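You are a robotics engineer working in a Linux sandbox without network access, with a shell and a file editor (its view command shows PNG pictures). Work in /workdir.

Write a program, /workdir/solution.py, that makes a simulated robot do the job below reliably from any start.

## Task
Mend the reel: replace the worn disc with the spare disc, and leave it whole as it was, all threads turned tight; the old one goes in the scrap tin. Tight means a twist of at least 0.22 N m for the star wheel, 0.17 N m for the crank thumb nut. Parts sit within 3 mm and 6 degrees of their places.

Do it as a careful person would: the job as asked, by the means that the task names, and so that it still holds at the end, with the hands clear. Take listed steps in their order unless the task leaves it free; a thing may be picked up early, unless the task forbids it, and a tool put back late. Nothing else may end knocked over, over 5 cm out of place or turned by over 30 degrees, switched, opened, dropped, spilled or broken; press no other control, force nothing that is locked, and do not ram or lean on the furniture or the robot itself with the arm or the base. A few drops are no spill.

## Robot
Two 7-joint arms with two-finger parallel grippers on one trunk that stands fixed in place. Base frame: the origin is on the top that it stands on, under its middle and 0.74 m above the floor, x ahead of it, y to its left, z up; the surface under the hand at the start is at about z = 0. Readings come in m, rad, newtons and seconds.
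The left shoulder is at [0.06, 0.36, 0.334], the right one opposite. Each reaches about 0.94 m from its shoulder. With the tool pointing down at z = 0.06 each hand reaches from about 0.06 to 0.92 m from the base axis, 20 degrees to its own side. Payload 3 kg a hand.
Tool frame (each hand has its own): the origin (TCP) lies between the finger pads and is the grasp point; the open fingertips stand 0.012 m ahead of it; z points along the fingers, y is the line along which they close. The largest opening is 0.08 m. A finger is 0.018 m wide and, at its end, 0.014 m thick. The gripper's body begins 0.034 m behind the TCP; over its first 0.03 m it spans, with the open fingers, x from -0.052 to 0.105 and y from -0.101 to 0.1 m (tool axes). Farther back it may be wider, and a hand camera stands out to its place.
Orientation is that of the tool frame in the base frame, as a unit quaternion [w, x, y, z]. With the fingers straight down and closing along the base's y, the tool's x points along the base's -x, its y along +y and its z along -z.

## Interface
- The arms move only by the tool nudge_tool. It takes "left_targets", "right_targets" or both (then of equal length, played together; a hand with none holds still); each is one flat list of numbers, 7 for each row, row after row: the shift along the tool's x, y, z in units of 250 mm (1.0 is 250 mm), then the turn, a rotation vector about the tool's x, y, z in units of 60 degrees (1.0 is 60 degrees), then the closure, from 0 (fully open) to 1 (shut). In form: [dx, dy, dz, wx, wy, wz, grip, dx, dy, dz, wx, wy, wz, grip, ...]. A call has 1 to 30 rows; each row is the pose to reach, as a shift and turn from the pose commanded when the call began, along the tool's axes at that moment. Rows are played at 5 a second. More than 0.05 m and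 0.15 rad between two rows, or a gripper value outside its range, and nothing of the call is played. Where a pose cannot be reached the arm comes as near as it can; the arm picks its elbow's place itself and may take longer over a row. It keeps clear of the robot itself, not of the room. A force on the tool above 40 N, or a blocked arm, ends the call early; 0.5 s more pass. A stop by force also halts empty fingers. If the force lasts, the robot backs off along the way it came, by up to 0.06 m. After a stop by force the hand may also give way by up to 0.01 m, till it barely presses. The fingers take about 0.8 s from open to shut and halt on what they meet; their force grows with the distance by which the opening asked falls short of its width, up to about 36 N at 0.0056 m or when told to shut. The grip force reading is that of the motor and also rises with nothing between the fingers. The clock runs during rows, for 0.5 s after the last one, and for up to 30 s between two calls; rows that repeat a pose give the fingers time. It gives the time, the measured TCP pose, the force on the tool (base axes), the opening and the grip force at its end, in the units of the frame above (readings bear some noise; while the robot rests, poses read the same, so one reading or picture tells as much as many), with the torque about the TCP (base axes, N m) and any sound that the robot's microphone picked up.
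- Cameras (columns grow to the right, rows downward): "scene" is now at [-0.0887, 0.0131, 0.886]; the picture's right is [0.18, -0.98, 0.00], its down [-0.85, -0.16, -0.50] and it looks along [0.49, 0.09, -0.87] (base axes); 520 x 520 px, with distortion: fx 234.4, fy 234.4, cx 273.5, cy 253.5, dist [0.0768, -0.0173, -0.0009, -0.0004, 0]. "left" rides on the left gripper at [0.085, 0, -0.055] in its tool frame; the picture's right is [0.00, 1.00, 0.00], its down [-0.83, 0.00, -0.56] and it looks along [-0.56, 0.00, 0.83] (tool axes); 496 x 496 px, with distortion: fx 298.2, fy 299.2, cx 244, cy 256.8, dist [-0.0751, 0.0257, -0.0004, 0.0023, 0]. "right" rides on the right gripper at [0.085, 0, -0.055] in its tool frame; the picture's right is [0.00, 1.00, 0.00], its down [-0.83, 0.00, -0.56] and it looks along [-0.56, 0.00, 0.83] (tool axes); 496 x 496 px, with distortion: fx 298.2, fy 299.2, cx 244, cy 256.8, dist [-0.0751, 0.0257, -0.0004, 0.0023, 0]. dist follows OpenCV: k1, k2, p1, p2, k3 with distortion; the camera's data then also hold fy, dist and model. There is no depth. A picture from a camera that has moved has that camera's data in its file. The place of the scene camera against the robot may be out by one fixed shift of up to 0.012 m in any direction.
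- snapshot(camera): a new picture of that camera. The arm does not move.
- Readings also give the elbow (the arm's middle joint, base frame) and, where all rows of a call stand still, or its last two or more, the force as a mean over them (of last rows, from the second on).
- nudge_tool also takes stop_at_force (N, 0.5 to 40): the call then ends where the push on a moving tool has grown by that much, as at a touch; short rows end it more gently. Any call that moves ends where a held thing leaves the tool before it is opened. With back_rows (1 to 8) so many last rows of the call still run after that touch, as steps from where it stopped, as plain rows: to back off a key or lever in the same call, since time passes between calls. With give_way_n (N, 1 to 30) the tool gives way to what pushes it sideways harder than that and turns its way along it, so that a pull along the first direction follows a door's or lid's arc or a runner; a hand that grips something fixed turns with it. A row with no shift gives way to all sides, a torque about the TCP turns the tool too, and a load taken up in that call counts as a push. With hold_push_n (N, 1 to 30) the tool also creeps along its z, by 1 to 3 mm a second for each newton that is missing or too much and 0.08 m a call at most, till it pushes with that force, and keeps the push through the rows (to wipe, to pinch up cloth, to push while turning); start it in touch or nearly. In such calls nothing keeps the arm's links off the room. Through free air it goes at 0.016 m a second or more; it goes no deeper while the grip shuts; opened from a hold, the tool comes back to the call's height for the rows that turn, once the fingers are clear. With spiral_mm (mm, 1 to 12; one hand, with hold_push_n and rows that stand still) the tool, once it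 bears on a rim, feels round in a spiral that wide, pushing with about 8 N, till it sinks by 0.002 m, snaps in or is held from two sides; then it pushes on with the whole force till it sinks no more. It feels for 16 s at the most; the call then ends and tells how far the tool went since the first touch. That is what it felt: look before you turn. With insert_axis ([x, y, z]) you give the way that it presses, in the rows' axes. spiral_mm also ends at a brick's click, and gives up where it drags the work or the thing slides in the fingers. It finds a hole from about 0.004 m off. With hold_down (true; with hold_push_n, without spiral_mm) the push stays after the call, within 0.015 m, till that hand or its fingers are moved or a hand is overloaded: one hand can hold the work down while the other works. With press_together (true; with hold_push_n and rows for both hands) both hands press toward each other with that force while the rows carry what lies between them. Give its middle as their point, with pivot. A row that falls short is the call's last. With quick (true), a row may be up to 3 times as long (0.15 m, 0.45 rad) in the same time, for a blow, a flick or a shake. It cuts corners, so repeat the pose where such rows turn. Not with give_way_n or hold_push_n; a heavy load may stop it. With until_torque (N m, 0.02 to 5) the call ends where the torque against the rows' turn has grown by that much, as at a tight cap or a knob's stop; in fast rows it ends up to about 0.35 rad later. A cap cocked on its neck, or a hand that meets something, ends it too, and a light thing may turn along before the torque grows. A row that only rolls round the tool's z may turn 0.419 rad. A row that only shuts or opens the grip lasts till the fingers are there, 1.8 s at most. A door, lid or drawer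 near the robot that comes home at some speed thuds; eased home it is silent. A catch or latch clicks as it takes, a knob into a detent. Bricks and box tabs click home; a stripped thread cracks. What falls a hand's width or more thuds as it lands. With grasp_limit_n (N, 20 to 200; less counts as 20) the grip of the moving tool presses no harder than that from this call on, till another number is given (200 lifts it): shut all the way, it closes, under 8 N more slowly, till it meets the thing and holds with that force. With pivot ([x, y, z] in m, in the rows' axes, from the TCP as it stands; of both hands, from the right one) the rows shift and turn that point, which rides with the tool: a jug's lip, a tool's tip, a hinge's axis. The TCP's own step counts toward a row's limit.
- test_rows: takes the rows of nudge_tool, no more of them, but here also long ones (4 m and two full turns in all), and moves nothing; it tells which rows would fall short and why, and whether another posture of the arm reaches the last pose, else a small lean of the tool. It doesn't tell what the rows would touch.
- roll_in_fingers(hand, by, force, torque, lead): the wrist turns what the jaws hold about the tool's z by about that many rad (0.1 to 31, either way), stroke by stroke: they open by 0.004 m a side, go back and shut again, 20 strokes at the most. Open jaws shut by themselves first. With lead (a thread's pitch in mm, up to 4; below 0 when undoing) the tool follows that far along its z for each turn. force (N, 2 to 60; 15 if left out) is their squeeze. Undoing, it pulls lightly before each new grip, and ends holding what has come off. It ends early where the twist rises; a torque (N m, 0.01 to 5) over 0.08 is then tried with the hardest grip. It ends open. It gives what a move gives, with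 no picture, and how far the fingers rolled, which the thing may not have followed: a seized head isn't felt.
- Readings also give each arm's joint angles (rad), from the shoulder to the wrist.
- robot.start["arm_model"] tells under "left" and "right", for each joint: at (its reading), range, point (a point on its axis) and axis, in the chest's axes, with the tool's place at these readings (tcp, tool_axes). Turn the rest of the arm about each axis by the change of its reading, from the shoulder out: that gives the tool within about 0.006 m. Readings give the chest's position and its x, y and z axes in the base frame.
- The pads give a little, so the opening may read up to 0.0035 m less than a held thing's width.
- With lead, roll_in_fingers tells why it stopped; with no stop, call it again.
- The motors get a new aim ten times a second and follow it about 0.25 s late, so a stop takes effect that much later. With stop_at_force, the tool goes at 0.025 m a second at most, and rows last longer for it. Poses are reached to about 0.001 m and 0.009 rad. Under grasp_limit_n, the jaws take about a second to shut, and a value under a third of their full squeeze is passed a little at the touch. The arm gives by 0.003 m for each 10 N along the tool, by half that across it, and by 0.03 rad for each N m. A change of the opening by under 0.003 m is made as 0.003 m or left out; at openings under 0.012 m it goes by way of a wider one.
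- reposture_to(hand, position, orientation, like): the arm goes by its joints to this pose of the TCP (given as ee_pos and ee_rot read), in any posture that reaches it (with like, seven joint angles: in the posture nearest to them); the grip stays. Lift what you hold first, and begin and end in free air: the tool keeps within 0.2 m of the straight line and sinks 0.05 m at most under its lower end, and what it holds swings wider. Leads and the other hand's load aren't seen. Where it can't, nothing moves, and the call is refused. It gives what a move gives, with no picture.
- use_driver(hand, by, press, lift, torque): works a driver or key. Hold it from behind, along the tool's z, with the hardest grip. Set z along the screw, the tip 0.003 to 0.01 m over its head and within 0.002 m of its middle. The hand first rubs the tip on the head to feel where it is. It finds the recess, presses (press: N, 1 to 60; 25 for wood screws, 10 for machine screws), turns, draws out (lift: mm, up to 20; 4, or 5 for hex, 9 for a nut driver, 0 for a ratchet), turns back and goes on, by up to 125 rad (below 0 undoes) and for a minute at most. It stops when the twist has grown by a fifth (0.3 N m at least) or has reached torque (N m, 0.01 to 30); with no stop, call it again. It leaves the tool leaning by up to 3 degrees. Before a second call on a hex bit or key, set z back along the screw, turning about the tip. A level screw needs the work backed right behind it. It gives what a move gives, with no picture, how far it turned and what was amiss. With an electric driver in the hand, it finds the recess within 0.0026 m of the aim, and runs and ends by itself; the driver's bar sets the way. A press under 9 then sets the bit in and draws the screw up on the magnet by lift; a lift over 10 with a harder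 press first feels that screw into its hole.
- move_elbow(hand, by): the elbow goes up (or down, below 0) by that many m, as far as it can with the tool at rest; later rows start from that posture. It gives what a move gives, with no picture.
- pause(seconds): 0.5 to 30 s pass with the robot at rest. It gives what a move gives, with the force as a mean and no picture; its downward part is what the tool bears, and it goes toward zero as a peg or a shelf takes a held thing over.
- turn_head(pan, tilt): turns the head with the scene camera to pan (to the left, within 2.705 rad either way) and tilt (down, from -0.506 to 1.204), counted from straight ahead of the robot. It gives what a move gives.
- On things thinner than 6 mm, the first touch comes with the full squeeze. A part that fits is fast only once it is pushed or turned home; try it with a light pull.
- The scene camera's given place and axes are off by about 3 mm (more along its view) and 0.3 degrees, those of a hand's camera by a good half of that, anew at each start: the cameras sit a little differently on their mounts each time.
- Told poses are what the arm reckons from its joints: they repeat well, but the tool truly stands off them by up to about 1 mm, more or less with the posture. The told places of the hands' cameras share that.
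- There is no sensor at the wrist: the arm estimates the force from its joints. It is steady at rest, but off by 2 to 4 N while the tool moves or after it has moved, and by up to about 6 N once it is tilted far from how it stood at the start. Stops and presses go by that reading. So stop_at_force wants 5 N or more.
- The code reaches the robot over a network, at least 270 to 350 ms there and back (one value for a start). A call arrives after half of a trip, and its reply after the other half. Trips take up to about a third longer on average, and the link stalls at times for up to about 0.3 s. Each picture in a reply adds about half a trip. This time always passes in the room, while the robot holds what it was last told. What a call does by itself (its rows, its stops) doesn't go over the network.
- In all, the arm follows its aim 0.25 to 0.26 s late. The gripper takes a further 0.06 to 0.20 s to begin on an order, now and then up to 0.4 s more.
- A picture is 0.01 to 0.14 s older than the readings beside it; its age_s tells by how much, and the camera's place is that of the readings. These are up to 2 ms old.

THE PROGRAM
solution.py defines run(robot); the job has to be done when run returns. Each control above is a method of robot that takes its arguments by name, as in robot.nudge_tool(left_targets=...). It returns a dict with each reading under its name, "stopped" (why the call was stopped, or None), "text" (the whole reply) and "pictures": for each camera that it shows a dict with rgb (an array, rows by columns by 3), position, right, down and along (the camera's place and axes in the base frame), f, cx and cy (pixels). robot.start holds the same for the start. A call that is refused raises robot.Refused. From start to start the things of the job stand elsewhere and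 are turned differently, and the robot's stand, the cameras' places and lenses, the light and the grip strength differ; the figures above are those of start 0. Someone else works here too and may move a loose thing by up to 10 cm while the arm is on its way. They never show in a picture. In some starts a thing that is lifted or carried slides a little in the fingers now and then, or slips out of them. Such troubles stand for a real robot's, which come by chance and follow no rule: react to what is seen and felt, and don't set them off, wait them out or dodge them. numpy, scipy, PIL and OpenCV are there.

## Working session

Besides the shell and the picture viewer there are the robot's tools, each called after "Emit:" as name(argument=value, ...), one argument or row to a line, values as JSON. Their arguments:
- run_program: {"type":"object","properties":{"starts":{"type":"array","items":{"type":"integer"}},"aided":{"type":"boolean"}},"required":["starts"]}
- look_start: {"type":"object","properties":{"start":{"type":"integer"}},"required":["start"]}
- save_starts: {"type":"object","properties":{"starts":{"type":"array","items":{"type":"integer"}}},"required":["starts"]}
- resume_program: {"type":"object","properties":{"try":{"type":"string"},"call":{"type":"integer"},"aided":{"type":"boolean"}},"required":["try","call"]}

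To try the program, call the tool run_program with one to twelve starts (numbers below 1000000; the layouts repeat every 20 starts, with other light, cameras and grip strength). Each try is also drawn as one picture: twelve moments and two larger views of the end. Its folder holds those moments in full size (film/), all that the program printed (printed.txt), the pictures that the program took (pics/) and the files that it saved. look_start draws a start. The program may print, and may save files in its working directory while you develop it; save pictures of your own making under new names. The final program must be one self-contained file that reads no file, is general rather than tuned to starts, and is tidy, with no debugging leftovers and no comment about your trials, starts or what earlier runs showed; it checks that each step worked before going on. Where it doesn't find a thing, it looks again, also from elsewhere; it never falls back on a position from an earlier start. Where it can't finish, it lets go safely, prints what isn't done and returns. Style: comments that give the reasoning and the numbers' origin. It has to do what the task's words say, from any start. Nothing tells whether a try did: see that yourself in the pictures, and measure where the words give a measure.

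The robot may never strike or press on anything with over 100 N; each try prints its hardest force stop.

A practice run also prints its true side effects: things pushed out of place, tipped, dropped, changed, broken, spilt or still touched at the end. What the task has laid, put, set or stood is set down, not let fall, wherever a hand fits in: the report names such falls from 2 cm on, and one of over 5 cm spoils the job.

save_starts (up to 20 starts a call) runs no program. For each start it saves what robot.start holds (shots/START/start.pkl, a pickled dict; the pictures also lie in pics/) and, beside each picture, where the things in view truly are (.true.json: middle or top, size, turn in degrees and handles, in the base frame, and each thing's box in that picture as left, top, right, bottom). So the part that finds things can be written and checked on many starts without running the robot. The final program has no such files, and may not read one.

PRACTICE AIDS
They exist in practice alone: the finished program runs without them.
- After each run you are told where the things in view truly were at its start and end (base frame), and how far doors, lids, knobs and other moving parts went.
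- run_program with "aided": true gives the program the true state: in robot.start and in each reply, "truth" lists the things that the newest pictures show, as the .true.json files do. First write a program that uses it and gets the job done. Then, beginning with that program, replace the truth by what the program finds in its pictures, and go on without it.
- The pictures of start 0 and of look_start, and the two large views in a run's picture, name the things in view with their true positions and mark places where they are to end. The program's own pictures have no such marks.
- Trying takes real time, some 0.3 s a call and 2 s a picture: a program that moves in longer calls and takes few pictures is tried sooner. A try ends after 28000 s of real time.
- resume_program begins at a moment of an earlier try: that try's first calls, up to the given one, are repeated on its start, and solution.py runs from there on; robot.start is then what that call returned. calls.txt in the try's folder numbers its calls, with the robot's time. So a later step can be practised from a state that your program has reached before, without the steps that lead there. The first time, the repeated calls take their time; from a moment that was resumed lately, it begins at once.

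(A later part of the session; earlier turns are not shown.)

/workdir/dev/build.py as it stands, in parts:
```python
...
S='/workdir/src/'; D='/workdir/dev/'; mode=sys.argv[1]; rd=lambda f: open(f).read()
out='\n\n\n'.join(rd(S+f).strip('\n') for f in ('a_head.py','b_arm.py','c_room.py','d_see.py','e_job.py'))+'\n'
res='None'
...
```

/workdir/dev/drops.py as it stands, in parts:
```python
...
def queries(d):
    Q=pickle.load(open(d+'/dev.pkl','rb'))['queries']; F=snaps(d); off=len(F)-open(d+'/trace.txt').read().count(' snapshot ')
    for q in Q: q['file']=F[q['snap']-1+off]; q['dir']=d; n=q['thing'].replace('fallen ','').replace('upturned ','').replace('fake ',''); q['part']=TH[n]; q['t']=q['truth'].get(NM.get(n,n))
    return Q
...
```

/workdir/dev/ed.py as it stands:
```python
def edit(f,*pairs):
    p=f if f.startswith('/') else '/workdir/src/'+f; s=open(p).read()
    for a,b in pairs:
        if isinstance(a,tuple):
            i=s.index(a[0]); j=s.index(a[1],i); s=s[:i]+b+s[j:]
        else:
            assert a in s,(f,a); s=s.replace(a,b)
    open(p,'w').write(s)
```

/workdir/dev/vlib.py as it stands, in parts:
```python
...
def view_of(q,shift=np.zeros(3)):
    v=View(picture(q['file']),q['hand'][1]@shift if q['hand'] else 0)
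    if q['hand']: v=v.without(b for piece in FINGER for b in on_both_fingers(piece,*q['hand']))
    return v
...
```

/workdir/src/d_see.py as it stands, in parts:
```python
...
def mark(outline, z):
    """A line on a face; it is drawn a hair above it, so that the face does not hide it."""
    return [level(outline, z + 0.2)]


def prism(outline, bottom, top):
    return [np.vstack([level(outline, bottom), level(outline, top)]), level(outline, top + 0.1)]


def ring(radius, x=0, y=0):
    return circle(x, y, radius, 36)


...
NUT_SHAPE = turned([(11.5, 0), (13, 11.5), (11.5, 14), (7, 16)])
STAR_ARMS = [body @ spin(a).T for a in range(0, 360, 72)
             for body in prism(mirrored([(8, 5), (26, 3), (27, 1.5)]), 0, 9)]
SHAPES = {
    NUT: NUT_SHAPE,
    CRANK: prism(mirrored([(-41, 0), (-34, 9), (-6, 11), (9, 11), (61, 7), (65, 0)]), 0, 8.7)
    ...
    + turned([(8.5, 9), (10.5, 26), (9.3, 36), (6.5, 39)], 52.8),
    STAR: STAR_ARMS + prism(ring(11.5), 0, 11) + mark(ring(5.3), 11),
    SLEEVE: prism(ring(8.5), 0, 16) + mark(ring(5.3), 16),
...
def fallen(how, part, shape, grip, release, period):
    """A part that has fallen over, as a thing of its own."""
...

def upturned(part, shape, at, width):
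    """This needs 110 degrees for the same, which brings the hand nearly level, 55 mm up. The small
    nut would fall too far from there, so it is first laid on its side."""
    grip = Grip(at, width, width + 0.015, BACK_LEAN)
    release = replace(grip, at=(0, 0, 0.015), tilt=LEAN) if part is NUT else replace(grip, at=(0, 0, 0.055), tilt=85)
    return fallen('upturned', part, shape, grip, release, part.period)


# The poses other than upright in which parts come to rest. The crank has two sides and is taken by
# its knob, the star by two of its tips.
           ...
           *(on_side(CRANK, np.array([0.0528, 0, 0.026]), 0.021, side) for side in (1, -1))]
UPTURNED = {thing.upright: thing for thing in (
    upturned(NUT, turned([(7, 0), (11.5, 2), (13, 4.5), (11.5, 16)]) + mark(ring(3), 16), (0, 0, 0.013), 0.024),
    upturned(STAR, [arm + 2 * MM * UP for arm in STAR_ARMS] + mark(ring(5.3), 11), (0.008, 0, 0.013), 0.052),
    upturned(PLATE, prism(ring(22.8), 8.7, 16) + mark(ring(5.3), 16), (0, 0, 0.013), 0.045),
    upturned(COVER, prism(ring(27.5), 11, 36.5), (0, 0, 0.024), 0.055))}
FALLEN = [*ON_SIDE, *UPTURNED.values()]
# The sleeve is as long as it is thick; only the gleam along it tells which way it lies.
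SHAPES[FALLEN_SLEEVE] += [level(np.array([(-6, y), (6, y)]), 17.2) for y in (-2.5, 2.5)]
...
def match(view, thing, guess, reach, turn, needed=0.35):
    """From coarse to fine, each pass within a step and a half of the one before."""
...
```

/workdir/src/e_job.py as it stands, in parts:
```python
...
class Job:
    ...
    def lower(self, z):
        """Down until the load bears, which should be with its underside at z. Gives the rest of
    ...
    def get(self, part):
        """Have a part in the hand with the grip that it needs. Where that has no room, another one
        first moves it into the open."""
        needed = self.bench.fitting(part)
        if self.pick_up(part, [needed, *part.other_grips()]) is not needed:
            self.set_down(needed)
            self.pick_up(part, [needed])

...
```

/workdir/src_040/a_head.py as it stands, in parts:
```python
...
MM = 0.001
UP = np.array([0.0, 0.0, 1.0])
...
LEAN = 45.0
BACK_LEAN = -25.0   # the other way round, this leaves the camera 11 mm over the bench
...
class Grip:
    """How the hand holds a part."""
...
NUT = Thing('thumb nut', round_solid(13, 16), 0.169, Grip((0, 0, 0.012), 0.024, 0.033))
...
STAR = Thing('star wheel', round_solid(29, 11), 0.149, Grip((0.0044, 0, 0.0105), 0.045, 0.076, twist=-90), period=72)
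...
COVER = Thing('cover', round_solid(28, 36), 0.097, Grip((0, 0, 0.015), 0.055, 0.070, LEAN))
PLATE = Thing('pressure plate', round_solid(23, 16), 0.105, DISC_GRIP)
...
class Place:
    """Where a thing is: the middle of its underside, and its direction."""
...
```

View /workdir/pics/m.png

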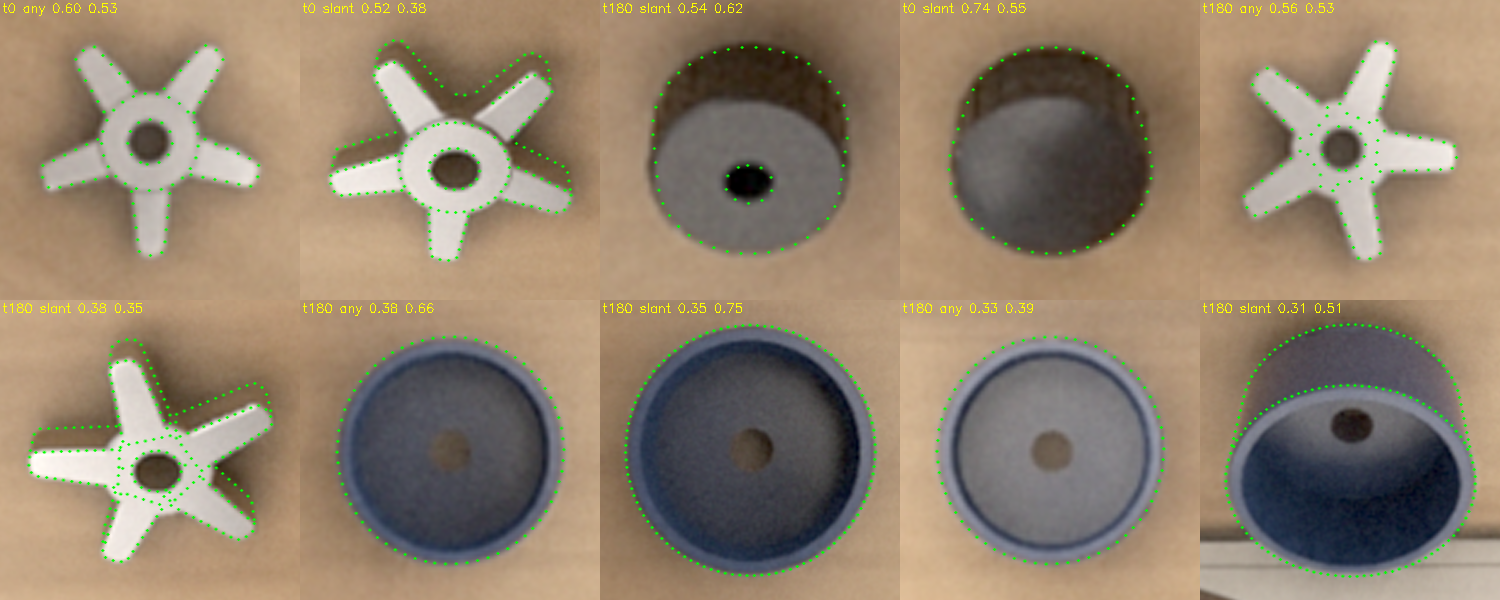

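```bash
cd /workdir/dev && python - <<'E'
from ed import edit
edit('d_see.py',
 (("def upturned(part","# The poses other"),'''def upturned(part, shape, at, width, tilt=85, height=0.055):
    """A flat part needs 110 degrees for the same, which brings the hand nearly level, 55 mm up. A
    tall one would roll away from there, so it is first laid on its side, with less lean and lower."""
    grip = Grip(at, width, width + 0.015, BACK_LEAN)
    return fallen('upturned', part, shape, grip, replace(grip, at=height * UP, tilt=tilt), part.period)


'''),
 (("UPTURNED = {","FALLEN = "),'''UPTURNED = {thing.upright: thing for thing in (
    upturned(STAR, [arm + 2 * MM * UP for arm in STAR_ARMS] + STAR_HUB, (0.008, 0, 0.013), 0.052),
    upturned(PLATE, prism(ring(22.8), 8.7, 16) + mark(ring(5.3), 16), (0, 0, 0.013), 0.045),
    upturned(COVER, prism(ring(27.5), 11, 36.5) + mark(ring(24.5), 36.5), (0, 0, 0.024), 0.055, 60, 0.029),
    upturned(NUT, [0.016 * UP - NUT_SHAPE[0], *mark(ring(11.5), 16), *mark(ring(2.6), 16.1)],
             (0, 0, 0.013), 0.024, LEAN, 0.015))}
'''),
 ("    STAR: STAR_ARMS + prism(ring(11.5), 0, 11) + mark(ring(5.3), 11),","    STAR: STAR_ARMS + STAR_HUB,"),
 ("SHAPES = {\n","STAR_HUB = prism(ring(11.5), 0, 11) + mark(ring(5.3), 11)\nSHAPES = {\n"))
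E
cat > d64.py <<'E'
from drops import *
from multiprocessing import Pool
cv2.setNumThreads(1)
def f(q):
    v=view_of(q,q['shift']); part=q['part']; g=Place(*(q['found'] or q['guess']))
    d=g.at-v.eye; sl=np.degrees(np.arctan2(np.linalg.norm(d[:2]),-d[2]))
    if not 22<sl<50 or np.linalg.norm(d)>0.3: return None
    r=[match(v,t,g,0.005,5)[0] for t in (part,UPTURNED[part])]
    return part.name,q['t'].get('tilt',0)>90,round(r[1]/r[0],2),round(r[0],2),int(sl)
Q=[q for d in sorted(glob.glob('/workdir/data/04*')+glob.glob('/workdir/data/033*')) for q in queries(d) if q['part'] in UPTURNED and q['t'] and not q['held'] and (q['kind']=='slant' or q['kind']=='near' and q['score']>0.25 and q['found'][0][2]<0.02) and q['t'].get('tilt',0) in (0,180) and not ('044' in d and q['kind']=='slant')]
R=[r for r in Pool(4).map(f,Q) if r]
for n in sorted({r[:2] for r in R}): print(n,sorted(r[2] for r in R if r[:2]==n))
E
python d64.py; nproc
```

```text
2multiprocessing.pool.RemoteTraceback: 
"""
Traceback (most recent call last):
  File "/workdir/dev/d64.py", line 8, in f
    r=[match(v,t,g,0.005,5)[0] for t in (part,UPTURNED[part])]
                                              ~~~~~~~~^^^^^^
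KeyError: Thing(name='thumb nut', solids=[(array([[ 13.   ,   0.   ],
       [ 12.557,   3.365],
       [ 11.258,   6.5  ],
       [  9.192,   9.192],
       [  6.5  ,  11.258],
       [  3.365,  12.557],
       [  0.   ,  13.   ],
       [ -3.365,  12.557],
       [ -6.5  ,  11.258],
       [ -9.192,   9.192],
       [-11.258,   6.5  ],
       [-12.557,   3.365],
       [-13.   ,   0.   ],
       [-12.557,  -3.365],
       [-11.258,  -6.5  ],
       [ -9.192,  -9.192],
       [ -6.5  , -11.258],
       [ -3.365, -12.557],
       [ -0.   , -13.   ],
       [  3.365, -12.557],
       [  6.5  , -11.258],
       [  9.192,  -9.192],
       [ 11.258,  -6.5  ],
       [ 12.557,  -3.365]]), 16)], seat=0.169, grip=Grip(at=(0, 0, 0.012), width=0.024, opening=0.033, tilt=0.0, twist=0.0), period=0.0, upright=None, release=None)
"""

The above exception was the direct cause of the following exception:

Traceback (most recent call last):
  File "/workdir/dev/d64.py", line 11, in <module>
    R=[r for r in Pool(4).map(f,Q) if r]
                  ~~~~~~~~~~~^^^^^
KeyError: Thing(name='thumb nut', solids=[(array([[ 13.   ,   0.   ],
       [ 12.557,   3.365],
       [ 11.258,   6.5  ],
       [  9.192,   9.192],
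       [  6.5  ,  11.258],
       [  3.365,  12.557],
       [  0.   ,  13.   ],
       [ -3.365,  12.557],
       [ -6.5  ,  11.258],
       [ -9.192,   9.192],
       [-11.258,   6.5  ],
       [-12.557,   3.365],
       [-13.   ,   0.   ],
       [-12.557,  -3.365],
       [-11.258,  -6.5  ],
       [ -9.192,  -9.192],
       [ -6.5  , -11.258],
       [ -3.365, -12.557],
       [ -0.   , -13.   ],
       [  3.365, -12.557],
       [  6.5  , -11.258],
       [  9.192,  -9.192],
       [ 11.258,  -6.5  ],
       [ 12.557,  -3.365]]), 16)], seat=0.169, grip=Grip(at=(0, 0, 0.012), width=0.024, opening=0.033, tilt=0.0, twist=0.0), period=0.0, upright=None, release=None)
```

```bash
cd /workdir && ls && wc -l src/* && ls dev | head -150 && cat dev/build.py
```

```text
data
dev
pics
runs
shots
solution.py
src
src_031
src_033
src_036
src_037
src_039
src_040
start0
tab.py
  180 src/a_head.py
  196 src/b_arm.py
  294 src/c_room.py
  334 src/d_see.py
  700 src/e_job.py
 1704 total
build.py
cam.py
d45.py
d54.py
d55.py
d56.py
d57.py
d58.py
d59.py
d60.py
d61.py
d62.py
d63.py
d64.py
drops.py
ds.py
e1.py
e10.py
e11.py
e12.py
e13.py
e14.py
e15.py
e16.py
e17.py
e18.py
e19.py
e2.py
e20.py
e21.py
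e3.py
e4.py
e5.py
e6.py
e7.py
e8.py
e9.py
ed.py
harness.py
keep.sh
lib0.py
lib1.py
lint.py
mkexp.py
mont.py
plan_test.py
road_test.py
shifts.pkl
slides.py
st.py
stub.py
t1.py
t18.py
t2.py
t3.py
t4.py
t_arm.py
t_over.py
tq.py
tq2.py
v1.py
v10.py
v11.py
v12.py
v13.py
v14.py
v15.py
v16.py
v17.py
v18.py
v2.py
v3.py
v4.py
v5.py
v6.py
v7.py
v8.py
v9.py
vlib.py
ways.pkl
x1.py
"""build.py MODE [run step]: MODE dev | final"""
import sys,pickle,glob,os
S='/workdir/src/'; D='/workdir/dev/'; mode=sys.argv[1]; rd=lambda f: open(f).read()
out='\n\n\n'.join(rd(S+f).strip('\n') for f in ('a_head.py','b_arm.py','c_room.py','d_see.py','e_job.py'))+'\n'
res='None'
if len(sys.argv)>2:
    d=glob.glob(f'/workdir/data/{sys.argv[2]}')[0]; st=pickle.load(open(d+'/dev.pkl','rb'))['states'][int(sys.argv[3])]; st.update(eval(os.environ.get('EXTRA','{}'))); res=repr(st); print(d,'call',st['call'])
if mode=='dev': out+=f'\nRESUME = {res}\nTOPPLE = {os.environ.get("TOPPLE","").split(",")}\n'+rd(D+'harness.py')
if mode=='dev' and os.environ.get('EXP'): out+=rd(D+os.environ['EXP'])
open('/workdir/solution.py','w').write(out)
```

```bash
cd /workdir && cat src/a_head.py src/b_arm.py
```

```text
"""Mend the trolling reel: swap the worn drag disc for the spare and build the reel up again.

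The stack on the shaft is, from the top: thumb nut, crank, star wheel, sleeve, cover, pressure
plate, worn disc. The right hand takes these off one by one and stands them on the bench, lays the
worn disc in the tin, and puts the spare disc and the others back in reverse order.

Lengths are in m and angles in degrees, except in the outline models, which are drawn in mm.
"""
from collections import Counter
from copy import copy
from dataclasses import dataclass, replace
from functools import cached_property
from itertools import islice, tee
from operator import itemgetter

import cv2
import numpy as np
from scipy.spatial.transform import Rotation

MM = 0.001
UP = np.array([0.0, 0.0, 1.0])


class Trouble(Exception):
    """A step did not work; the text says which."""


class Lost(Trouble):
    """The part in the hand has left the fingers, or is stuck where they must leave it."""


def spin(angle):
    """Rotation about the vertical, counter-clockwise from above."""
    return Rotation.from_euler('z', angle, degrees=True).as_matrix()


def wrap(angle, period=360.0):
    return (angle + period / 2) % period - period / 2


def bearing(v):
    return float(np.degrees(np.arctan2(v[1], v[0])))


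def hand_axes(heading, tilt=0.0):
    """Tool axes with the camera on the side `heading`, the fingers leaning `tilt` that way."""
    lean = Rotation.from_euler('y', tilt, degrees=True).as_matrix()
    return spin(heading) @ np.diag([1.0, -1.0, -1.0]) @ lean


def heading_of(axes):
    return bearing(axes[:, 1]) + 90.0


def tilt_of(axes):
    return float(np.degrees(np.arcsin(axes[2, 0])))


def circle(x, y, radius, count=24):
    a = np.arange(count) * 2 * np.pi / count
    return np.c_[x + radius * np.cos(a), y + radius * np.sin(a)]


def box(x0, x1, y0, y1):
    return np.array([[x0, y0], [x1, y0], [x1, y1], [x0, y1]], float)


# ---------------------------------------------------------------------------------------------
# The things. Sizes and heights are measured on the reel; its frame has the origin on the bench
# under the shaft, x toward the crank's knob and y toward the black foot.

STUD_TOP = 0.176    # tip of the shaft
HOVER = 0.34        # for swings: the leaflet's 0.265, the fingers, and 0.05 that a swing may sink
TIN_FLOOR = 0.004
TIN_OPENING = 0.054
PADS = np.array([0.0, 0.0, 0.003])        # their middle, in tool axes
CAMERA = np.array([0.085, 0.0, -0.055])
ANY_HEADING = range(0, 360, 30)
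# The palm would meet the tip of the shaft before upright fingers reach the lowest four parts.
# Leaning this much it passes the shaft by 20 mm and still clears the bench.
LEAN = 45.0
BACK_LEAN = -25.0   # the other way round, this leaves the camera 11 mm over the bench
ANY_LEAN = (0, 15, 30, -12, BACK_LEAN, LEAN)


@dataclass(frozen=True, eq=False)
class Grip:
    """How the hand holds a part."""
    at: tuple               # the point of the part that is midway between the pads
    width: float            # what the jaws read on it
    opening: float          # jaws while passing it
    tilt: float = 0.0       # lean of the hand
    twist: float = 0.0      # the part's direction less the hand's heading

    @property
    def anchor(self):
        """The middle of the part's underside, in tool axes."""
        return PADS - hand_axes(-self.twist, self.tilt).T @ self.at

    def shifted(self, off):
        """The same with the part this far from there, in tool axes."""
        return replace(self, at=self.at - hand_axes(-self.twist, self.tilt) @ off)

    def varied(self, tilt, turn=0.0):
        """The same with another lean, or from another side."""
        return replace(self, tilt=tilt, twist=self.twist + turn)


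@dataclass(frozen=True, eq=False)
class Thing:
    name: str
    solids: list            # (footprint in mm, top in mm), for keeping clear of it
    seat: float = 0.0       # height of its underside on the reel
    grip: Grip = None       # the one that it needs there
    period: float = 0.0     # it looks the same after this turn; 0 for round things
    upright: object = None  # if this is a part that has fallen over: the part as it should stand,
    release: Grip = None    # and how to let go of it so that it does

    @property
    def radius(self):
        return max(np.linalg.norm(outline, axis=1).max() for outline, _ in self.solids) * MM

    def other_grips(self):
        """Grips that will do just to move it. One laid out for upright fingers is too low to lean."""
        return [self.grip.varied(tilt, turn) for tilt in (ANY_LEAN if self.grip.tilt else [0])
                for turn in ((0, 180) if self.period else [0])]


def round_solid(radius, top):
    return [(circle(0, 0, radius), top)]


# Upright pads reach 9 mm below their middle and leaning ones 12.8 mm, so each grip leaves 1 to 3 mm
# to whatever the part rests on.
DISC_GRIP = Grip((0, 0, 0.0138), 0.045, 0.060, LEAN)
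NUT = Thing('thumb nut', round_solid(13, 16), 0.169, Grip((0, 0, 0.012), 0.024, 0.033))
CRANK = Thing('crank', [(box(-41, 66, -11, 11), 23), (circle(55, 0, 11), 38)], 0.161,
              Grip((0, 0, 0.0105), 0.022, 0.036), period=360)
# One pad takes an arm's tip (28 mm out) and the other sits in the notch opposite (18 mm out).
# That grip locks by its shape, whereas a grip on two tips slides off under torque.
STAR = Thing('star wheel', round_solid(29, 11), 0.149, Grip((0.0044, 0, 0.0105), 0.045, 0.076, twist=-90), period=72)
SLEEVE = Thing('sleeve', round_solid(9, 16), 0.133, Grip((0, 0, 0.012), 0.017, 0.032))
COVER = Thing('cover', round_solid(28, 36), 0.097, Grip((0, 0, 0.015), 0.055, 0.070, LEAN))
PLATE = Thing('pressure plate', round_solid(23, 16), 0.105, DISC_GRIP)
WORN = Thing('worn disc', round_solid(23, 9), 0.096, DISC_GRIP)
SPARE = Thing('spare disc', round_solid(23, 9), 0.096, DISC_GRIP)
STACK = (NUT, CRANK, STAR, SLEEVE, COVER, PLATE, WORN)
REBUILD = (SPARE, PLATE, COVER, SLEEVE, STAR, CRANK, NUT)
SMALL = (NUT, SLEEVE)


@dataclass(frozen=True)
class Thread:
    start: float    # height of the part's underside where the thread takes it
    length: float   # turn from there to the seat; both threads are right-handed
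    sweep: float    # turn of one stroke
    tight: float    # twist that the task asks for, N m


# Round the nut the fingers have 36 degrees either way between the crank's knob and counterweight.
# The star's stroke is three of its five arms, so that every grip is the same.
THREADS = {NUT: Thread(0.174, 1915, 72, 0.17), STAR: Thread(0.157, 2170, 216, 0.22)}

REEL = Thing('reel', [(box(-75, 75, -45, 117), 14), (circle(0, 18, 54), 89),
                      (box(-45, 45, 60, 100), 92), (circle(0, 0, 26), 96), (circle(0, 0, 6), 176)],
             period=360)
TIN = Thing('scrap tin', [(box(x0, x1, y0, y1), 28) for x0, x1, y0, y1 in (
    (-55, 55, -45, -42), (-55, 55, 42, 45), (-55, -52, -45, 45), (52, 55, -45, 45))], period=180)
# The leaflet is an A3 sheet that leans back on a prop: 193 mm deep, its top edge 265 mm high.
LEAFLET = Thing('leaflet', [(box(-212, 212, y, 98), min(268, 2 * (y + 108))) for y in range(-98, 36, 7)],
                period=360)


@dataclass
class Place:
    """Where a thing is: the middle of its underside, and its direction."""
    at: np.ndarray
    yaw: float = 0.0


# ---------------------------------------------------------------------------------------------
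# Moving the arm

class Arm:
    """One arm. Rows count from the pose last commanded, which the robot does not tell, and under
    load that is not the measured one; so it is kept here, as `p` and `axes`."""

    def __init__(self, robot, side):
        self.robot, self.side, self.reply = robot, side, robot.start
        self.p, self.axes = self.measured()
        self.closure = 0.0
        model = robot.start['arm_model'][side]
        chest = np.array(robot.start['chest position'])
        self.rest = np.array(model['at'])
        self.limits = np.array(model['range'])
        self.joints = np.array(model['point']) + chest
        self.hinges = np.array(model['axis']) / np.linalg.norm(model['axis'], axis=1)[:, None]
        self.rest_tcp = np.array(model['tcp']) + chest
        self.rest_axes = Rotation.from_matrix(np.array(model['tool_axes']).T).as_matrix()

    def read(self, name):
        return self.reply[f'{self.side}_{name}']

    def measured(self):
        w, x, y, z = self.read('ee_rot')
        return np.array(self.read('ee_pos')), Rotation.from_quat([x, y, z, w]).as_matrix()

    def catch_up(self):
        """After a stop, the robot goes on from the measured pose."""
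        self.p, self.axes = self.measured()
        if 'left the tool' in (self.reply['stopped'] or ''):
            raise Lost('a part slipped out of the fingers')

    def forward(self, angles):
        """TCP, tool axes, and a point on and the direction of each joint's axis."""
        turn, shift, points, hinges = np.eye(3), np.zeros(3), [], []
        for joint, hinge, angle in zip(self.joints, self.hinges, angles - self.rest):
            points.append(turn @ joint + shift)
            hinges.append(turn @ hinge)
            step = cv2.Rodrigues(hinges[-1] * angle)[0]
            turn, shift = step @ turn, step @ (shift - points[-1]) + points[-1]
        return turn @ self.rest_tcp + shift, turn @ self.rest_axes, np.array(points), np.array(hinges)

    def easy_heading(self, p):
        """The heading at which the last joint is in the middle of its range."""
        return bearing(p - self.joints[0]) + 225.0

    def winding(self, p, axes):
        """The heading, counted such that a turn from one to another keeps the last joint in range."""
        return self.easy_heading(p) + wrap(heading_of(axes) - self.easy_heading(p))

    def posture(self, p, axes, angles=None):
        """Elbow-up joint angles for a pose, 0.15 rad inside their limits; None if there are none."""
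        low, high = self.limits[:, 0] + 0.15, self.limits[:, 1] - 0.15
        if angles is None:
            roll = self.limits[6].mean() - np.radians(wrap(heading_of(axes) - self.easy_heading(p)))
            angles = np.array([np.radians(bearing(p - self.joints[0])), 0.1, 0, 2.1, 0, 1.0, roll])
        for step in range(40):
            tcp, now, points, hinges = self.forward(angles)
            miss = np.r_[p - tcp, 0.3 * cv2.Rodrigues(axes @ now.T)[0].ravel()]
            jacobian = np.r_[np.cross(hinges, tcp - points).T, 0.3 * hinges.T]
            inverse = jacobian.T @ np.linalg.inv(jacobian @ jacobian.T + 1e-4 * np.eye(6))
            change = inverse @ miss
            if step < 28:
                # The spare freedom keeps the elbow over the arm and the joints off their limits.
                wish = 0.5 * (np.maximum(0, low + 0.3 - angles) - np.maximum(0, angles - high + 0.3))
                wish[2] -= 0.3 * angles[2]
                change += wish - inverse @ jacobian @ wish
            angles = np.clip(angles + change * min(1, 0.4 / (np.abs(change).max() + 1e-9)), low, high)
        # Nothing is known of the room beside the robot, so the arm stays within its stand's width.
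        inside = points[:, 1].min() > self.joints[0, 1] - 0.09
        return angles if inside and np.linalg.norm(miss) < 0.5 * MM else None

    def rows(self, poses):
        rows, last = [], np.zeros(3)
        for p, axes, closure in poses:
            turn = Rotation.from_matrix(self.axes.T @ axes).as_rotvec()
            if np.linalg.norm(turn - last) > np.pi:     # past half a turn, go on the same way round
                turn *= 1 - 2 * np.pi / np.linalg.norm(turn)
            rows += np.r_[self.axes.T @ (p - self.p) / 0.25, turn / (np.pi / 3), closure].tolist()
            last = turn
        return rows

    def play(self, poses, **options):
        """Go through (TCP, axes, closure) poses; False if one of the options ended that early."""
        for first in range(0, len(poses), 30):
            batch = poses[first:first + 30]
            self.reply = self.robot.nudge_tool(**{f'{self.side}_targets': self.rows(batch)}, **options)
            goal, axes, self.closure = batch[-1]
            stop = self.reply['stopped']
            if not stop:
                self.p, self.axes = goal, axes
                if np.linalg.norm(self.measured()[0] - goal) > 0.008:
                    self.catch_up()
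                    raise Trouble('the arm fell short of a pose')
                continue
            if "row's line" in stop:
                way = (goal - self.p) / (np.linalg.norm(goal - self.p) + 1e-9)
                self.p = self.p + way * (way @ (self.measured()[0] - self.p))
            else:
                self.catch_up()
            if not options or 'limit' in stop or 'blocked' in stop:
                raise Trouble(f'the arm was {stop}')
            return False
        return True

    def line(self, p, step, start=None):
        start = self.p if start is None else start
        count = max(1, int(np.ceil(np.linalg.norm(p - start) / step)))
        return [(point, self.axes, self.closure) for point in np.linspace(start, p, count + 1)[1:]]

    def move(self, p):
        """Straight through free air. The arm lags by a row, so the last one is given twice."""
        poses = self.line(p, 0.04)
        self.play(poses + poses[-1:])

    def steer(self, p, axes):
        """A short move with a turn about the vertical."""
        turn = wrap(heading_of(axes) - heading_of(self.axes))
        count = int(max(abs(turn) / 8, np.linalg.norm(p - self.p) / 0.04)) + 1
        poses = [(self.p + (p - self.p) * i / count, spin(turn * i / count) @ self.axes, self.closure)
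                 for i in range(1, count + 1)]
        self.play(poses + poses[-1:])

    def feel(self, z, force=5.0):
        """Straight up or down to height z; False if something was met on the way."""
        return self.play(self.line(np.r_[self.p[:2], z], 4 * MM), stop_at_force=force)

    def touch_down(self, z):
        """The same down to where something should bear. At 20 mm a second that would be a knock of
        40 N, so from 5 mm over it to 5 mm under it the hand goes at a third of that."""
        near = np.r_[self.p[:2], min(z + 5 * MM, self.p[2])]
        self.play(self.line(near, 4 * MM) + self.line(np.r_[near[:2], z - 5 * MM], 1.5 * MM, near), stop_at_force=5)

    def push(self, way, poses, **options):
        """Go through these poses while pushing lightly up or down."""
        self.reply = self.robot.nudge_tool(**{f'{self.side}_targets': self.rows(poses[:30])}, **options,
                                           hold_push_n=6, insert_axis=(self.axes.T @ way).tolist())
        self.catch_up()

    def spiral(self, way):
        """Feel round on a ledge till the held part gets past it."""
        self.push(way, [(self.p, self.axes, self.closure)] * 2, spiral_mm=3)

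    def rise(self, z):
        if self.p[2] < z - MM:
            self.move(np.r_[self.p[:2], z])

    def jaws(self, opening):
        self.play([(self.p, self.axes, 1 - opening / 0.08)])
        return self.read('opening')

    def swing(self, p, axes, angles, halvings=2):
        """To a pose by the joints. This also ends any drift of the elbow and of the kept pose. Where
        the robot refuses a wide swing, the same way is gone in shorter legs."""
        x, y, z, w = Rotation.from_matrix(axes).as_quat().tolist()
        try:
            self.reply = self.robot.reposture_to(
                hand=self.side, position=p.tolist(), orientation=[w, x, y, z], like=angles.tolist())
        except self.robot.Refused:
            half = (self.read('joint angles') + angles) / 2
            return (halvings > 0 and self.swing(*self.forward(half)[:2], half, halvings - 1)
                    and self.swing(p, axes, angles, halvings - 1))
        if self.reply['stopped'] or np.linalg.norm(self.measured()[0] - p) > 0.005:
            self.catch_up()
            return False
        self.p, self.axes = p, axes
        return True

    def unwind(self):
        """Rows that turn the hand wind the upper arm round, so that an even swing from there would dip
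        far. High over everything, the robot may find its own way back to the usual posture."""
        if abs(self.read('joint angles')[2]) > 1 and self.p[2] > HOVER - MM:
            usual = self.posture(self.p, self.axes)
            if usual is not None:
                self.swing(self.p, self.axes, usual, halvings=0)

    def can_follow(self, poses):
        """Whether these poses are clear of the robot's own body and limits; it tests 30 at most."""
        rows = self.rows(poses[:-1:len(poses) // 30 + 1] + poses[-1:])
        return 'every row is in reach' in self.robot.test_rows(**{f'{self.side}_targets': rows})['text']

    def roll(self, angle):
        """Round the tool's own upright axis, where rows may be 24 degrees."""
        count = int(np.ceil(abs(angle) / 23))
        return [(self.p, spin(angle * i / count) @ self.axes, self.closure) for i in range(1, count + 1)]

    def orbit(self, centre, angle, climb):
        """Round an upright thread through `centre`; rows that also shift may turn 8.6 degrees."""
        poses = []
        for a in np.linspace(0, angle, int(np.ceil(abs(angle) / 8)) + 1)[1:]:
            p = centre + spin(a) @ (self.p - centre) + UP * climb * a / angle
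            poses.append((p, spin(a) @ self.axes, self.closure))
        return poses
```

```bash
cd /workdir && cat src/c_room.py
```

```text
# ---------------------------------------------------------------------------------------------
# Keeping clear of things

def block(xs, ys, zs, step):
    """Points on the faces of a box given in mm."""
    grid = np.stack(np.meshgrid(*[np.linspace(a, b, int(np.ceil((b - a) / step)) + 1)
                                  for a, b in (xs, ys, zs)]), -1).reshape(-1, 3)
    return grid[((grid == grid.min(0)) | (grid == grid.max(0))).any(1)] * MM


# The gripper's body in tool axes, from its data sheet and from pictures of it: palm, motor
# housing, box, camera with its bracket, and wrist.
BODY = np.vstack([block((-21, 21), (-102, 102), (-64, -34), 10),
                  block((-33, 33), (-102, 102), (-105, -64), 14),
                  block((-53, -28), (-35, 35), (-86, -47), 10),
                  block((74, 114), (-24, 24), (-86, -49), 10),
                  block((30, 80), (-24, 24), (-90, -68), 12),
                  block((-46, 46), (-46, 46), (-200, -105), 16)])


def hand_points(opening):
    """The hand in tool axes. A finger is 14 mm thick at the pad and stands 26 mm out higher up."""
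    finger = []
    for z in np.arange(12, -37, -4.0):
        out = np.interp(-z, [4, 25], [14.5, 26])
        finger += [(x, y, z) for x in (-9.5, -3, 3, 9.5) for y in np.linspace(0, out, 5)]
    finger = np.array(finger) * MM + [0, opening / 2, 0]
    return np.vstack([finger, finger * [1, -1, 1], BODY])


def footprints(thing, place):
    return [(outline * MM @ spin(place.yaw)[:2, :2].T + place.at[:2], place.at[2] + top * MM)
            for outline, top in thing.solids]


class HeightMap:
    """The height of whatever stands on the bench, grown by a margin. The hand comes down from
    above, so a pose that is over the map has a clear way to it as well."""
    CELL, CORNER, SIZE = 2 * MM, np.array([-0.3, -0.8]), 800
    # The robot's post and the feet of its two arms, with the left arm's shoulder.
    ROBOT = [(circle(0, 0, 0.06), 1.0), (circle(0.06, 0.36, 0.14), 0.45), (circle(0.06, -0.36, 0.12), 0.2)]

    def __init__(self, places, margin):
        self.top = np.full((self.SIZE, self.SIZE), -4 * MM, np.float32)   # fingers may touch the bench
        solids = self.ROBOT + [s for thing, place in places.items() for s in footprints(thing, place)]
        for outline, top in sorted(solids, key=lambda solid: solid[1]):
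            cv2.fillPoly(self.top, [self.cells(outline)], float(top + margin / 2))
        across = 2 * round(margin / self.CELL) + 1
        self.top = cv2.dilate(self.top, cv2.getStructuringElement(cv2.MORPH_ELLIPSE, (across, across)))

    def cells(self, points):
        return np.clip(np.rint((points[..., :2] - self.CORNER) / self.CELL), 0, self.SIZE - 1).astype(np.int32)

    def depths(self, points):
        """How far each point is under the map."""
        cells = self.cells(points)
        return self.top[cells[:, 1], cells[:, 0]] - points[:, 2]

    def clears(self, points):
        return self.depths(points).max() < 0

    @cached_property
    def distances(self):
        return cv2.distanceTransform((self.top < 0).astype(np.uint8), cv2.DIST_L2, 5) * self.CELL

    def room(self, spots):
        """Distance from each spot to the nearest thing."""
        cells = self.cells(spots)
        return self.distances[cells[..., 1], cells[..., 0]]

    def crowding(self, starts, ends, radius):
        """The lengths of straight ways for a part, counted up to sevenfold where it passes near things."""
        near = np.maximum(0, 1 - self.room(np.linspace(starts, ends, 40)) / (radius + 0.04))
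        return np.linalg.norm((ends - starts)[:, :2], axis=1) * (1 + 6 * near.mean(0))


def grid(xs, ys, step, z=0.0):
    return np.array([(x, y, z) for x in np.arange(*xs, step) for y in np.arange(*ys, step)])


def arm_points(arm, angles):
    """The underside of the wrist and the forearm, as balls of 65 mm radius. The forearm reaches
    the wrist from one side, 70 mm along the sixth joint's axis."""
    _, _, joints, hinges = arm.forward(angles)
    forearm = joints[4] + np.array([(0, 0.07), (-0.06, 0.06), (-0.12, 0.05), (-0.18, 0.03)]) @ hinges[4:6]
    balls = np.vstack([forearm, np.linspace(joints[4], joints[6], 4)])
    shell = np.vstack([np.c_[circle(0, 0, r, 12), np.full(12, -np.sqrt(0.065 ** 2 - r ** 2))]
                       for r in (0.0, 0.035, 0.055, 0.065)])
    return (balls[:, None] + shell).reshape(-1, 3)


@dataclass
class Approach:
    """A hand pose, the point above it from where the hand comes down, and the joint angles there."""
    p: np.ndarray
    axes: np.ndarray
    above: np.ndarray
    angles: np.ndarray
    ease: float     # rad to the nearest joint limit, less if the hand cannot start from high up


def easiest(ways):
    return sorted(filter(None, ways), key=lambda way: -way.ease)


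class Bench:
    """What stands where, and where that leaves room for the hand."""

    def __init__(self, arm):
        self.arm, self.places = arm, {}
        self.crank_yaw = None   # as it was found, and is to be left
        self.troubled = []      # approaches that came to nothing

    def on_reel(self, part):
        """Whether a part is on the shaft."""
        place = self.places.get(part)
        return bool(place and place.at[2] > 0.09 and np.linalg.norm((place.at - self.places[REEL].at)[:2]) < 0.005)

    def in_tin(self, part):
        place, tin = self.places.get(part), self.places.get(TIN)
        return bool(place and tin and (np.abs((place.at - tin.at) @ spin(tin.yaw)) < [0.045, 0.035, 0.01]).all())

    def heights(self, margin, but=None):
        return HeightMap({t: place for t, place in self.places.items() if t is not but}, margin)

    def approach(self, heights, at, heading, grip):
        """The pose that holds a part at this point, if the hand can come down to it."""
        def posture(p, start=None):
            angles = self.arm.posture(p, axes, start)
            return angles if angles is not None and heights.clears(arm_points(self.arm, angles)) else None

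        axes = hand_axes(heading, grip.tilt)
        p = at - axes @ grip.anchor
        low = posture(p) if heights.clears(p + hand_points(grip.opening) @ axes.T) else None
        if low is None:
            return None
        # Near its own foot the arm cannot lift the hand far without throwing the elbow back.
        for z in (HOVER, 0.28, 0.22, 0.16):
            above = np.r_[p[:2], max(p[2], z)]
            high = posture(above, low)
            if high is not None:
                play = np.abs(np.array([low, high])[:, :, None] - self.arm.limits).min()
                return Approach(p, axes, above, high, play - (HOVER - z))
        return None

    def clear_swing(self, start, end):
        """Whether the hand, with 15 mm more for a load, passes over everything between two postures.
        These may themselves be within the margin, if the way from them leaves it at once or steadily."""
        heights, hand, inside = self.heights(0.02), hand_points(0.08), []
        for angles in np.linspace(start, end, 25):
            p, axes = self.arm.forward(angles)[:2]
            points = np.vstack([p + hand @ axes.T - 0.015 * UP, arm_points(self.arm, angles)])
            inside.append((heights.depths(points) > 0).sum())
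        if all(inside):
            return False
        ends = [counts[:counts.index(0)] for counts in (inside, inside[::-1])]
        return sum(map(sum, ends)) == sum(inside) and all(len(end) < 4 or max(end) == end[0] for end in ends)

    def road(self, corners, load, heights):
        """Poses that take the hand and a load (points in tool axes) through these corners, each an
        (x, y, heading, tilt), no higher than the things on the way demand. None if the arm cannot."""
        arm, stations = self.arm, corners[:1]
        for start, end in zip(corners, corners[1:]):
            shift, turn = np.linalg.norm((end - start).reshape(2, 2), axis=1)
            stations += list(np.linspace(start, end, int(np.ceil(max(shift / 0.02, turn / 8))) + 1)[1:])
        level_poses = [(np.array([x, y, 0]), hand_axes(heading, tilt)) for x, y, heading, tilt in stations]
        hand = np.vstack([hand_points(arm.read('opening')), load])
        # 45 mm is over any loose thing, wherever it may have been moved.
        needed = np.array([max(heights.depths(cloud).max() + 6 * MM, 0.045 - cloud[:, 2].min())
                           for cloud in (p + hand @ axes.T for p, axes in level_poses)])
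        needed[0] = max(needed[0], arm.p[2])
        poses, angles = [], np.array(arm.read('joint angles'))
        for row, (p, axes) in enumerate(level_poses):
            # The arm cuts corners, so each height is kept a row longer; then 40 mm a row.
            p = p + UP * (needed - 0.04 * np.maximum(0, np.abs(np.arange(len(needed)) - row) - 1)).max()
            angles = arm.posture(p, axes, angles)
            if angles is None or not heights.clears(arm_points(arm, angles)):
                return None
            poses.append((p, axes, arm.closure))
        return poses

    def low_road(self, way, load, radius):
        """A road to above a pose, with one bend to keep the load over open bench. The hand turns
        before, along or after it, wherever it can do that lowest."""
        arm, bare, heights = self.arm, self.heights(0), self.heights(0.016)
        bends = self.surface(radius)
        bend = bends[np.argmin(bare.crowding(arm.p, bends, radius) + bare.crowding(bends, way.p, radius))]
        first, last = ([arm.winding(p, axes), tilt_of(axes)] for p, axes in ((arm.p, arm.axes), (way.p, way.axes)))
        for points in ([arm.p, arm.p, bend, way.p, way.p], [arm.p, arm.p, way.p, way.p]):
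            roads = [self.road([np.r_[p[:2], first if i < turned else last] for i, p in enumerate(points)],
                               load, heights) for turned in range(1, len(points))]
            if any(roads):
                return min(filter(None, roads), key=lambda poses: sum(p[2] ** 2 for p, _, _ in poses))
        return None

    def fitting(self, part):
        """The grip for the reel. The crank is held with the camera on the knob's side, where it sees its
        direction best, unless the wrist then lacks the 40 degrees either way that the nut needs."""
        if part is CRANK and abs(wrap(self.crank_yaw - self.arm.easy_heading(self.places[REEL].at))) > 115:
            return part.grip.varied(0, 180)
        return part.grip

    def at_reel(self, part, grip, headings):
        """Ways to hold a part at its seat. The grips are laid out to fit the reel and its stack."""
        heights = HeightMap({t: place for t, place in self.places.items() if t is LEAFLET}, 0.02)
        at = self.places[REEL].at + part.seat * UP
        return easiest(self.approach(heights, at, heading, grip) for heading in headings)

    def on_bench(self, part, grip):
        """Ways to take a part from the bench, first those that leave a wide berth."""
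        place = self.places[part]
        headings = place.yaw - grip.twist + np.arange(0, 360, part.period or 10)
        for margin, ease in ((0.016, 0.4), (0.005, 0.0)):
            heights = self.heights(margin, but=part)
            ways = easiest(self.approach(heights, place.at, heading, grip) for heading in headings)
            yield from (way for way in ways if way.ease > ease)

    def surface(self, radius):
        """Spots where a part is surely on the bench. The robot stands square on it, so it reaches as
        far to the sides as the robot's two feet, and as far ahead as anything stands on it."""
        ahead = max(outline[:, 0].max() for thing, place in self.places.items()
                    for outline, _ in footprints(thing, place))
        return grid((0.18, min(ahead, 0.8) - radius), (-0.36, 0.29), 0.02)

    def spots(self, heights, radius):
        """Free spots, the best first: close to other things so as to save room, but away from the
        arm's foot, and from the tin and the spare disc, round which the leaning hand needs some 0.17 m."""
        spots = self.surface(radius)
        room = heights.room(spots)
        cost = room + 0.3 * np.linalg.norm(spots - self.places[REEL].at, axis=1) + 0.2 * spots[:, 1]
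        for thing in (TIN, SPARE):
            if thing in self.places and not self.on_reel(thing):
                cost += 4 * np.maximum(0, 0.17 - np.linalg.norm(spots - self.places[thing].at, axis=1))
        cost += 4 * np.maximum(0, 0.27 - np.linalg.norm((spots - self.arm.joints[0])[:, :2], axis=1))
        for way in self.troubled[-2:]:      # something may have been moved there
            cost += np.linalg.norm((spots - way.p)[:, :2], axis=1) < 0.1
        return [spots[i] for i in np.argsort(cost) if room[i] > radius + 0.02]

    def parkings(self, part, grip, retake):
        """Ways to stand a part on the bench so that the grip `retake` can get it again."""
        for margin, ease in ((0.016, 0.45), (0.007, 0.2)):
            heights = self.heights(margin)

            def ways(spot, headings, grip):
                return [way for way in easiest(self.approach(heights, spot, heading, grip) for heading in headings)
                        if way.ease > ease]

            for spot in self.spots(heights, part.radius):
                again = ways(spot, range(0, 360, 20), retake)
                headings = [heading_of(way.axes) + retake.twist - grip.twist for way in again]
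                if again and not part.period and retake.tilt != grip.tilt:
                    headings = range(0, 360, 20)
                yield from ways(spot, headings, grip)[:1]

    def touches(self, at):
        """Ways to put the shut fingertips on whatever lies at a point, 16 mm high or so."""
        heights = HeightMap({t: place for t, place in self.places.items() if t in (REEL, LEAFLET) or self.on_reel(t)},
                            3 * MM)
        for tilt in ANY_LEAN:
            yield from easiest(self.approach(heights, at, heading, Grip((0, 0, 0.028), 0, 0, tilt))
                               for heading in range(0, 360, 10))

    def way_out(self, part):
        """The shortest free way for a part to where it has 40 mm of room all round, or to the tin's middle."""
        at, bare = self.places[part].at, self.heights(0, but=part)
        spots = np.array([self.places[TIN].at] if self.in_tin(part) else self.spots(bare, part.radius + 0.02))
        return (spots[bare.crowding(at, spots, 0).argmin()] - at) * [1, 1, 0]

    def into_tin(self, grip):
        """Ways to lay a disc in the tin. The rim may keep a leaning hand a little above the
        floor; the jaws then open by only 4 mm a side, or they would wedge the tin."""
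        tin, heights, grip = self.places[TIN], self.heights(4 * MM), replace(grip, opening=TIN_OPENING)
        for gap, ease in ((0, 0.4), (4, 0.4), (8, 0.4), (0, 0), (4, 0), (8, 0), (12, 0)):
            ways = easiest(self.approach(heights, tin.at + spin(heading) @ [ahead, 0, TIN_FLOOR + gap * MM],
                                         heading, grip)
                           for heading in tin.yaw + np.arange(0, 360, 10) for ahead in (0, 10 * MM))
            yield from (way for way in ways if way.ease > ease)

    def slants(self, at):
        """Ways to have a point in the middle of the picture, 0.19 m off, with the fingers upright."""
        heights, bare = self.heights(0.016), self.heights(0)
        camera = Grip((0, 0, 0), 0.08, 0.08).shifted(CAMERA - PADS + 0.19 * np.array([-0.56, 0, 0.83]))
        ways = easiest(self.approach(heights, at, heading, camera) for heading in ANY_HEADING)
        return sorted(ways, key=lambda way: not bare.clears(np.linspace(at, way.p + way.axes @ CAMERA, 12)[1:]))

    def overlooks(self, at, height):
        """Ways to have the camera look straight down on a point from that height, as it does at a lean
        of 34. If there are none, it draws back toward a high point in the middle of the arm's reach."""
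        heights, camera = self.heights(0.03), Grip((0, 0, 0), 0.08, 0.08, 34).shifted(CAMERA - PADS)
        for eye in np.linspace(np.r_[at[:2], height], (0.45, -0.15, max(height, 0.5)), 7):
            ways = easiest(self.approach(heights, eye, heading, camera) for heading in ANY_HEADING)
            if ways:
                return ways
        return []
```

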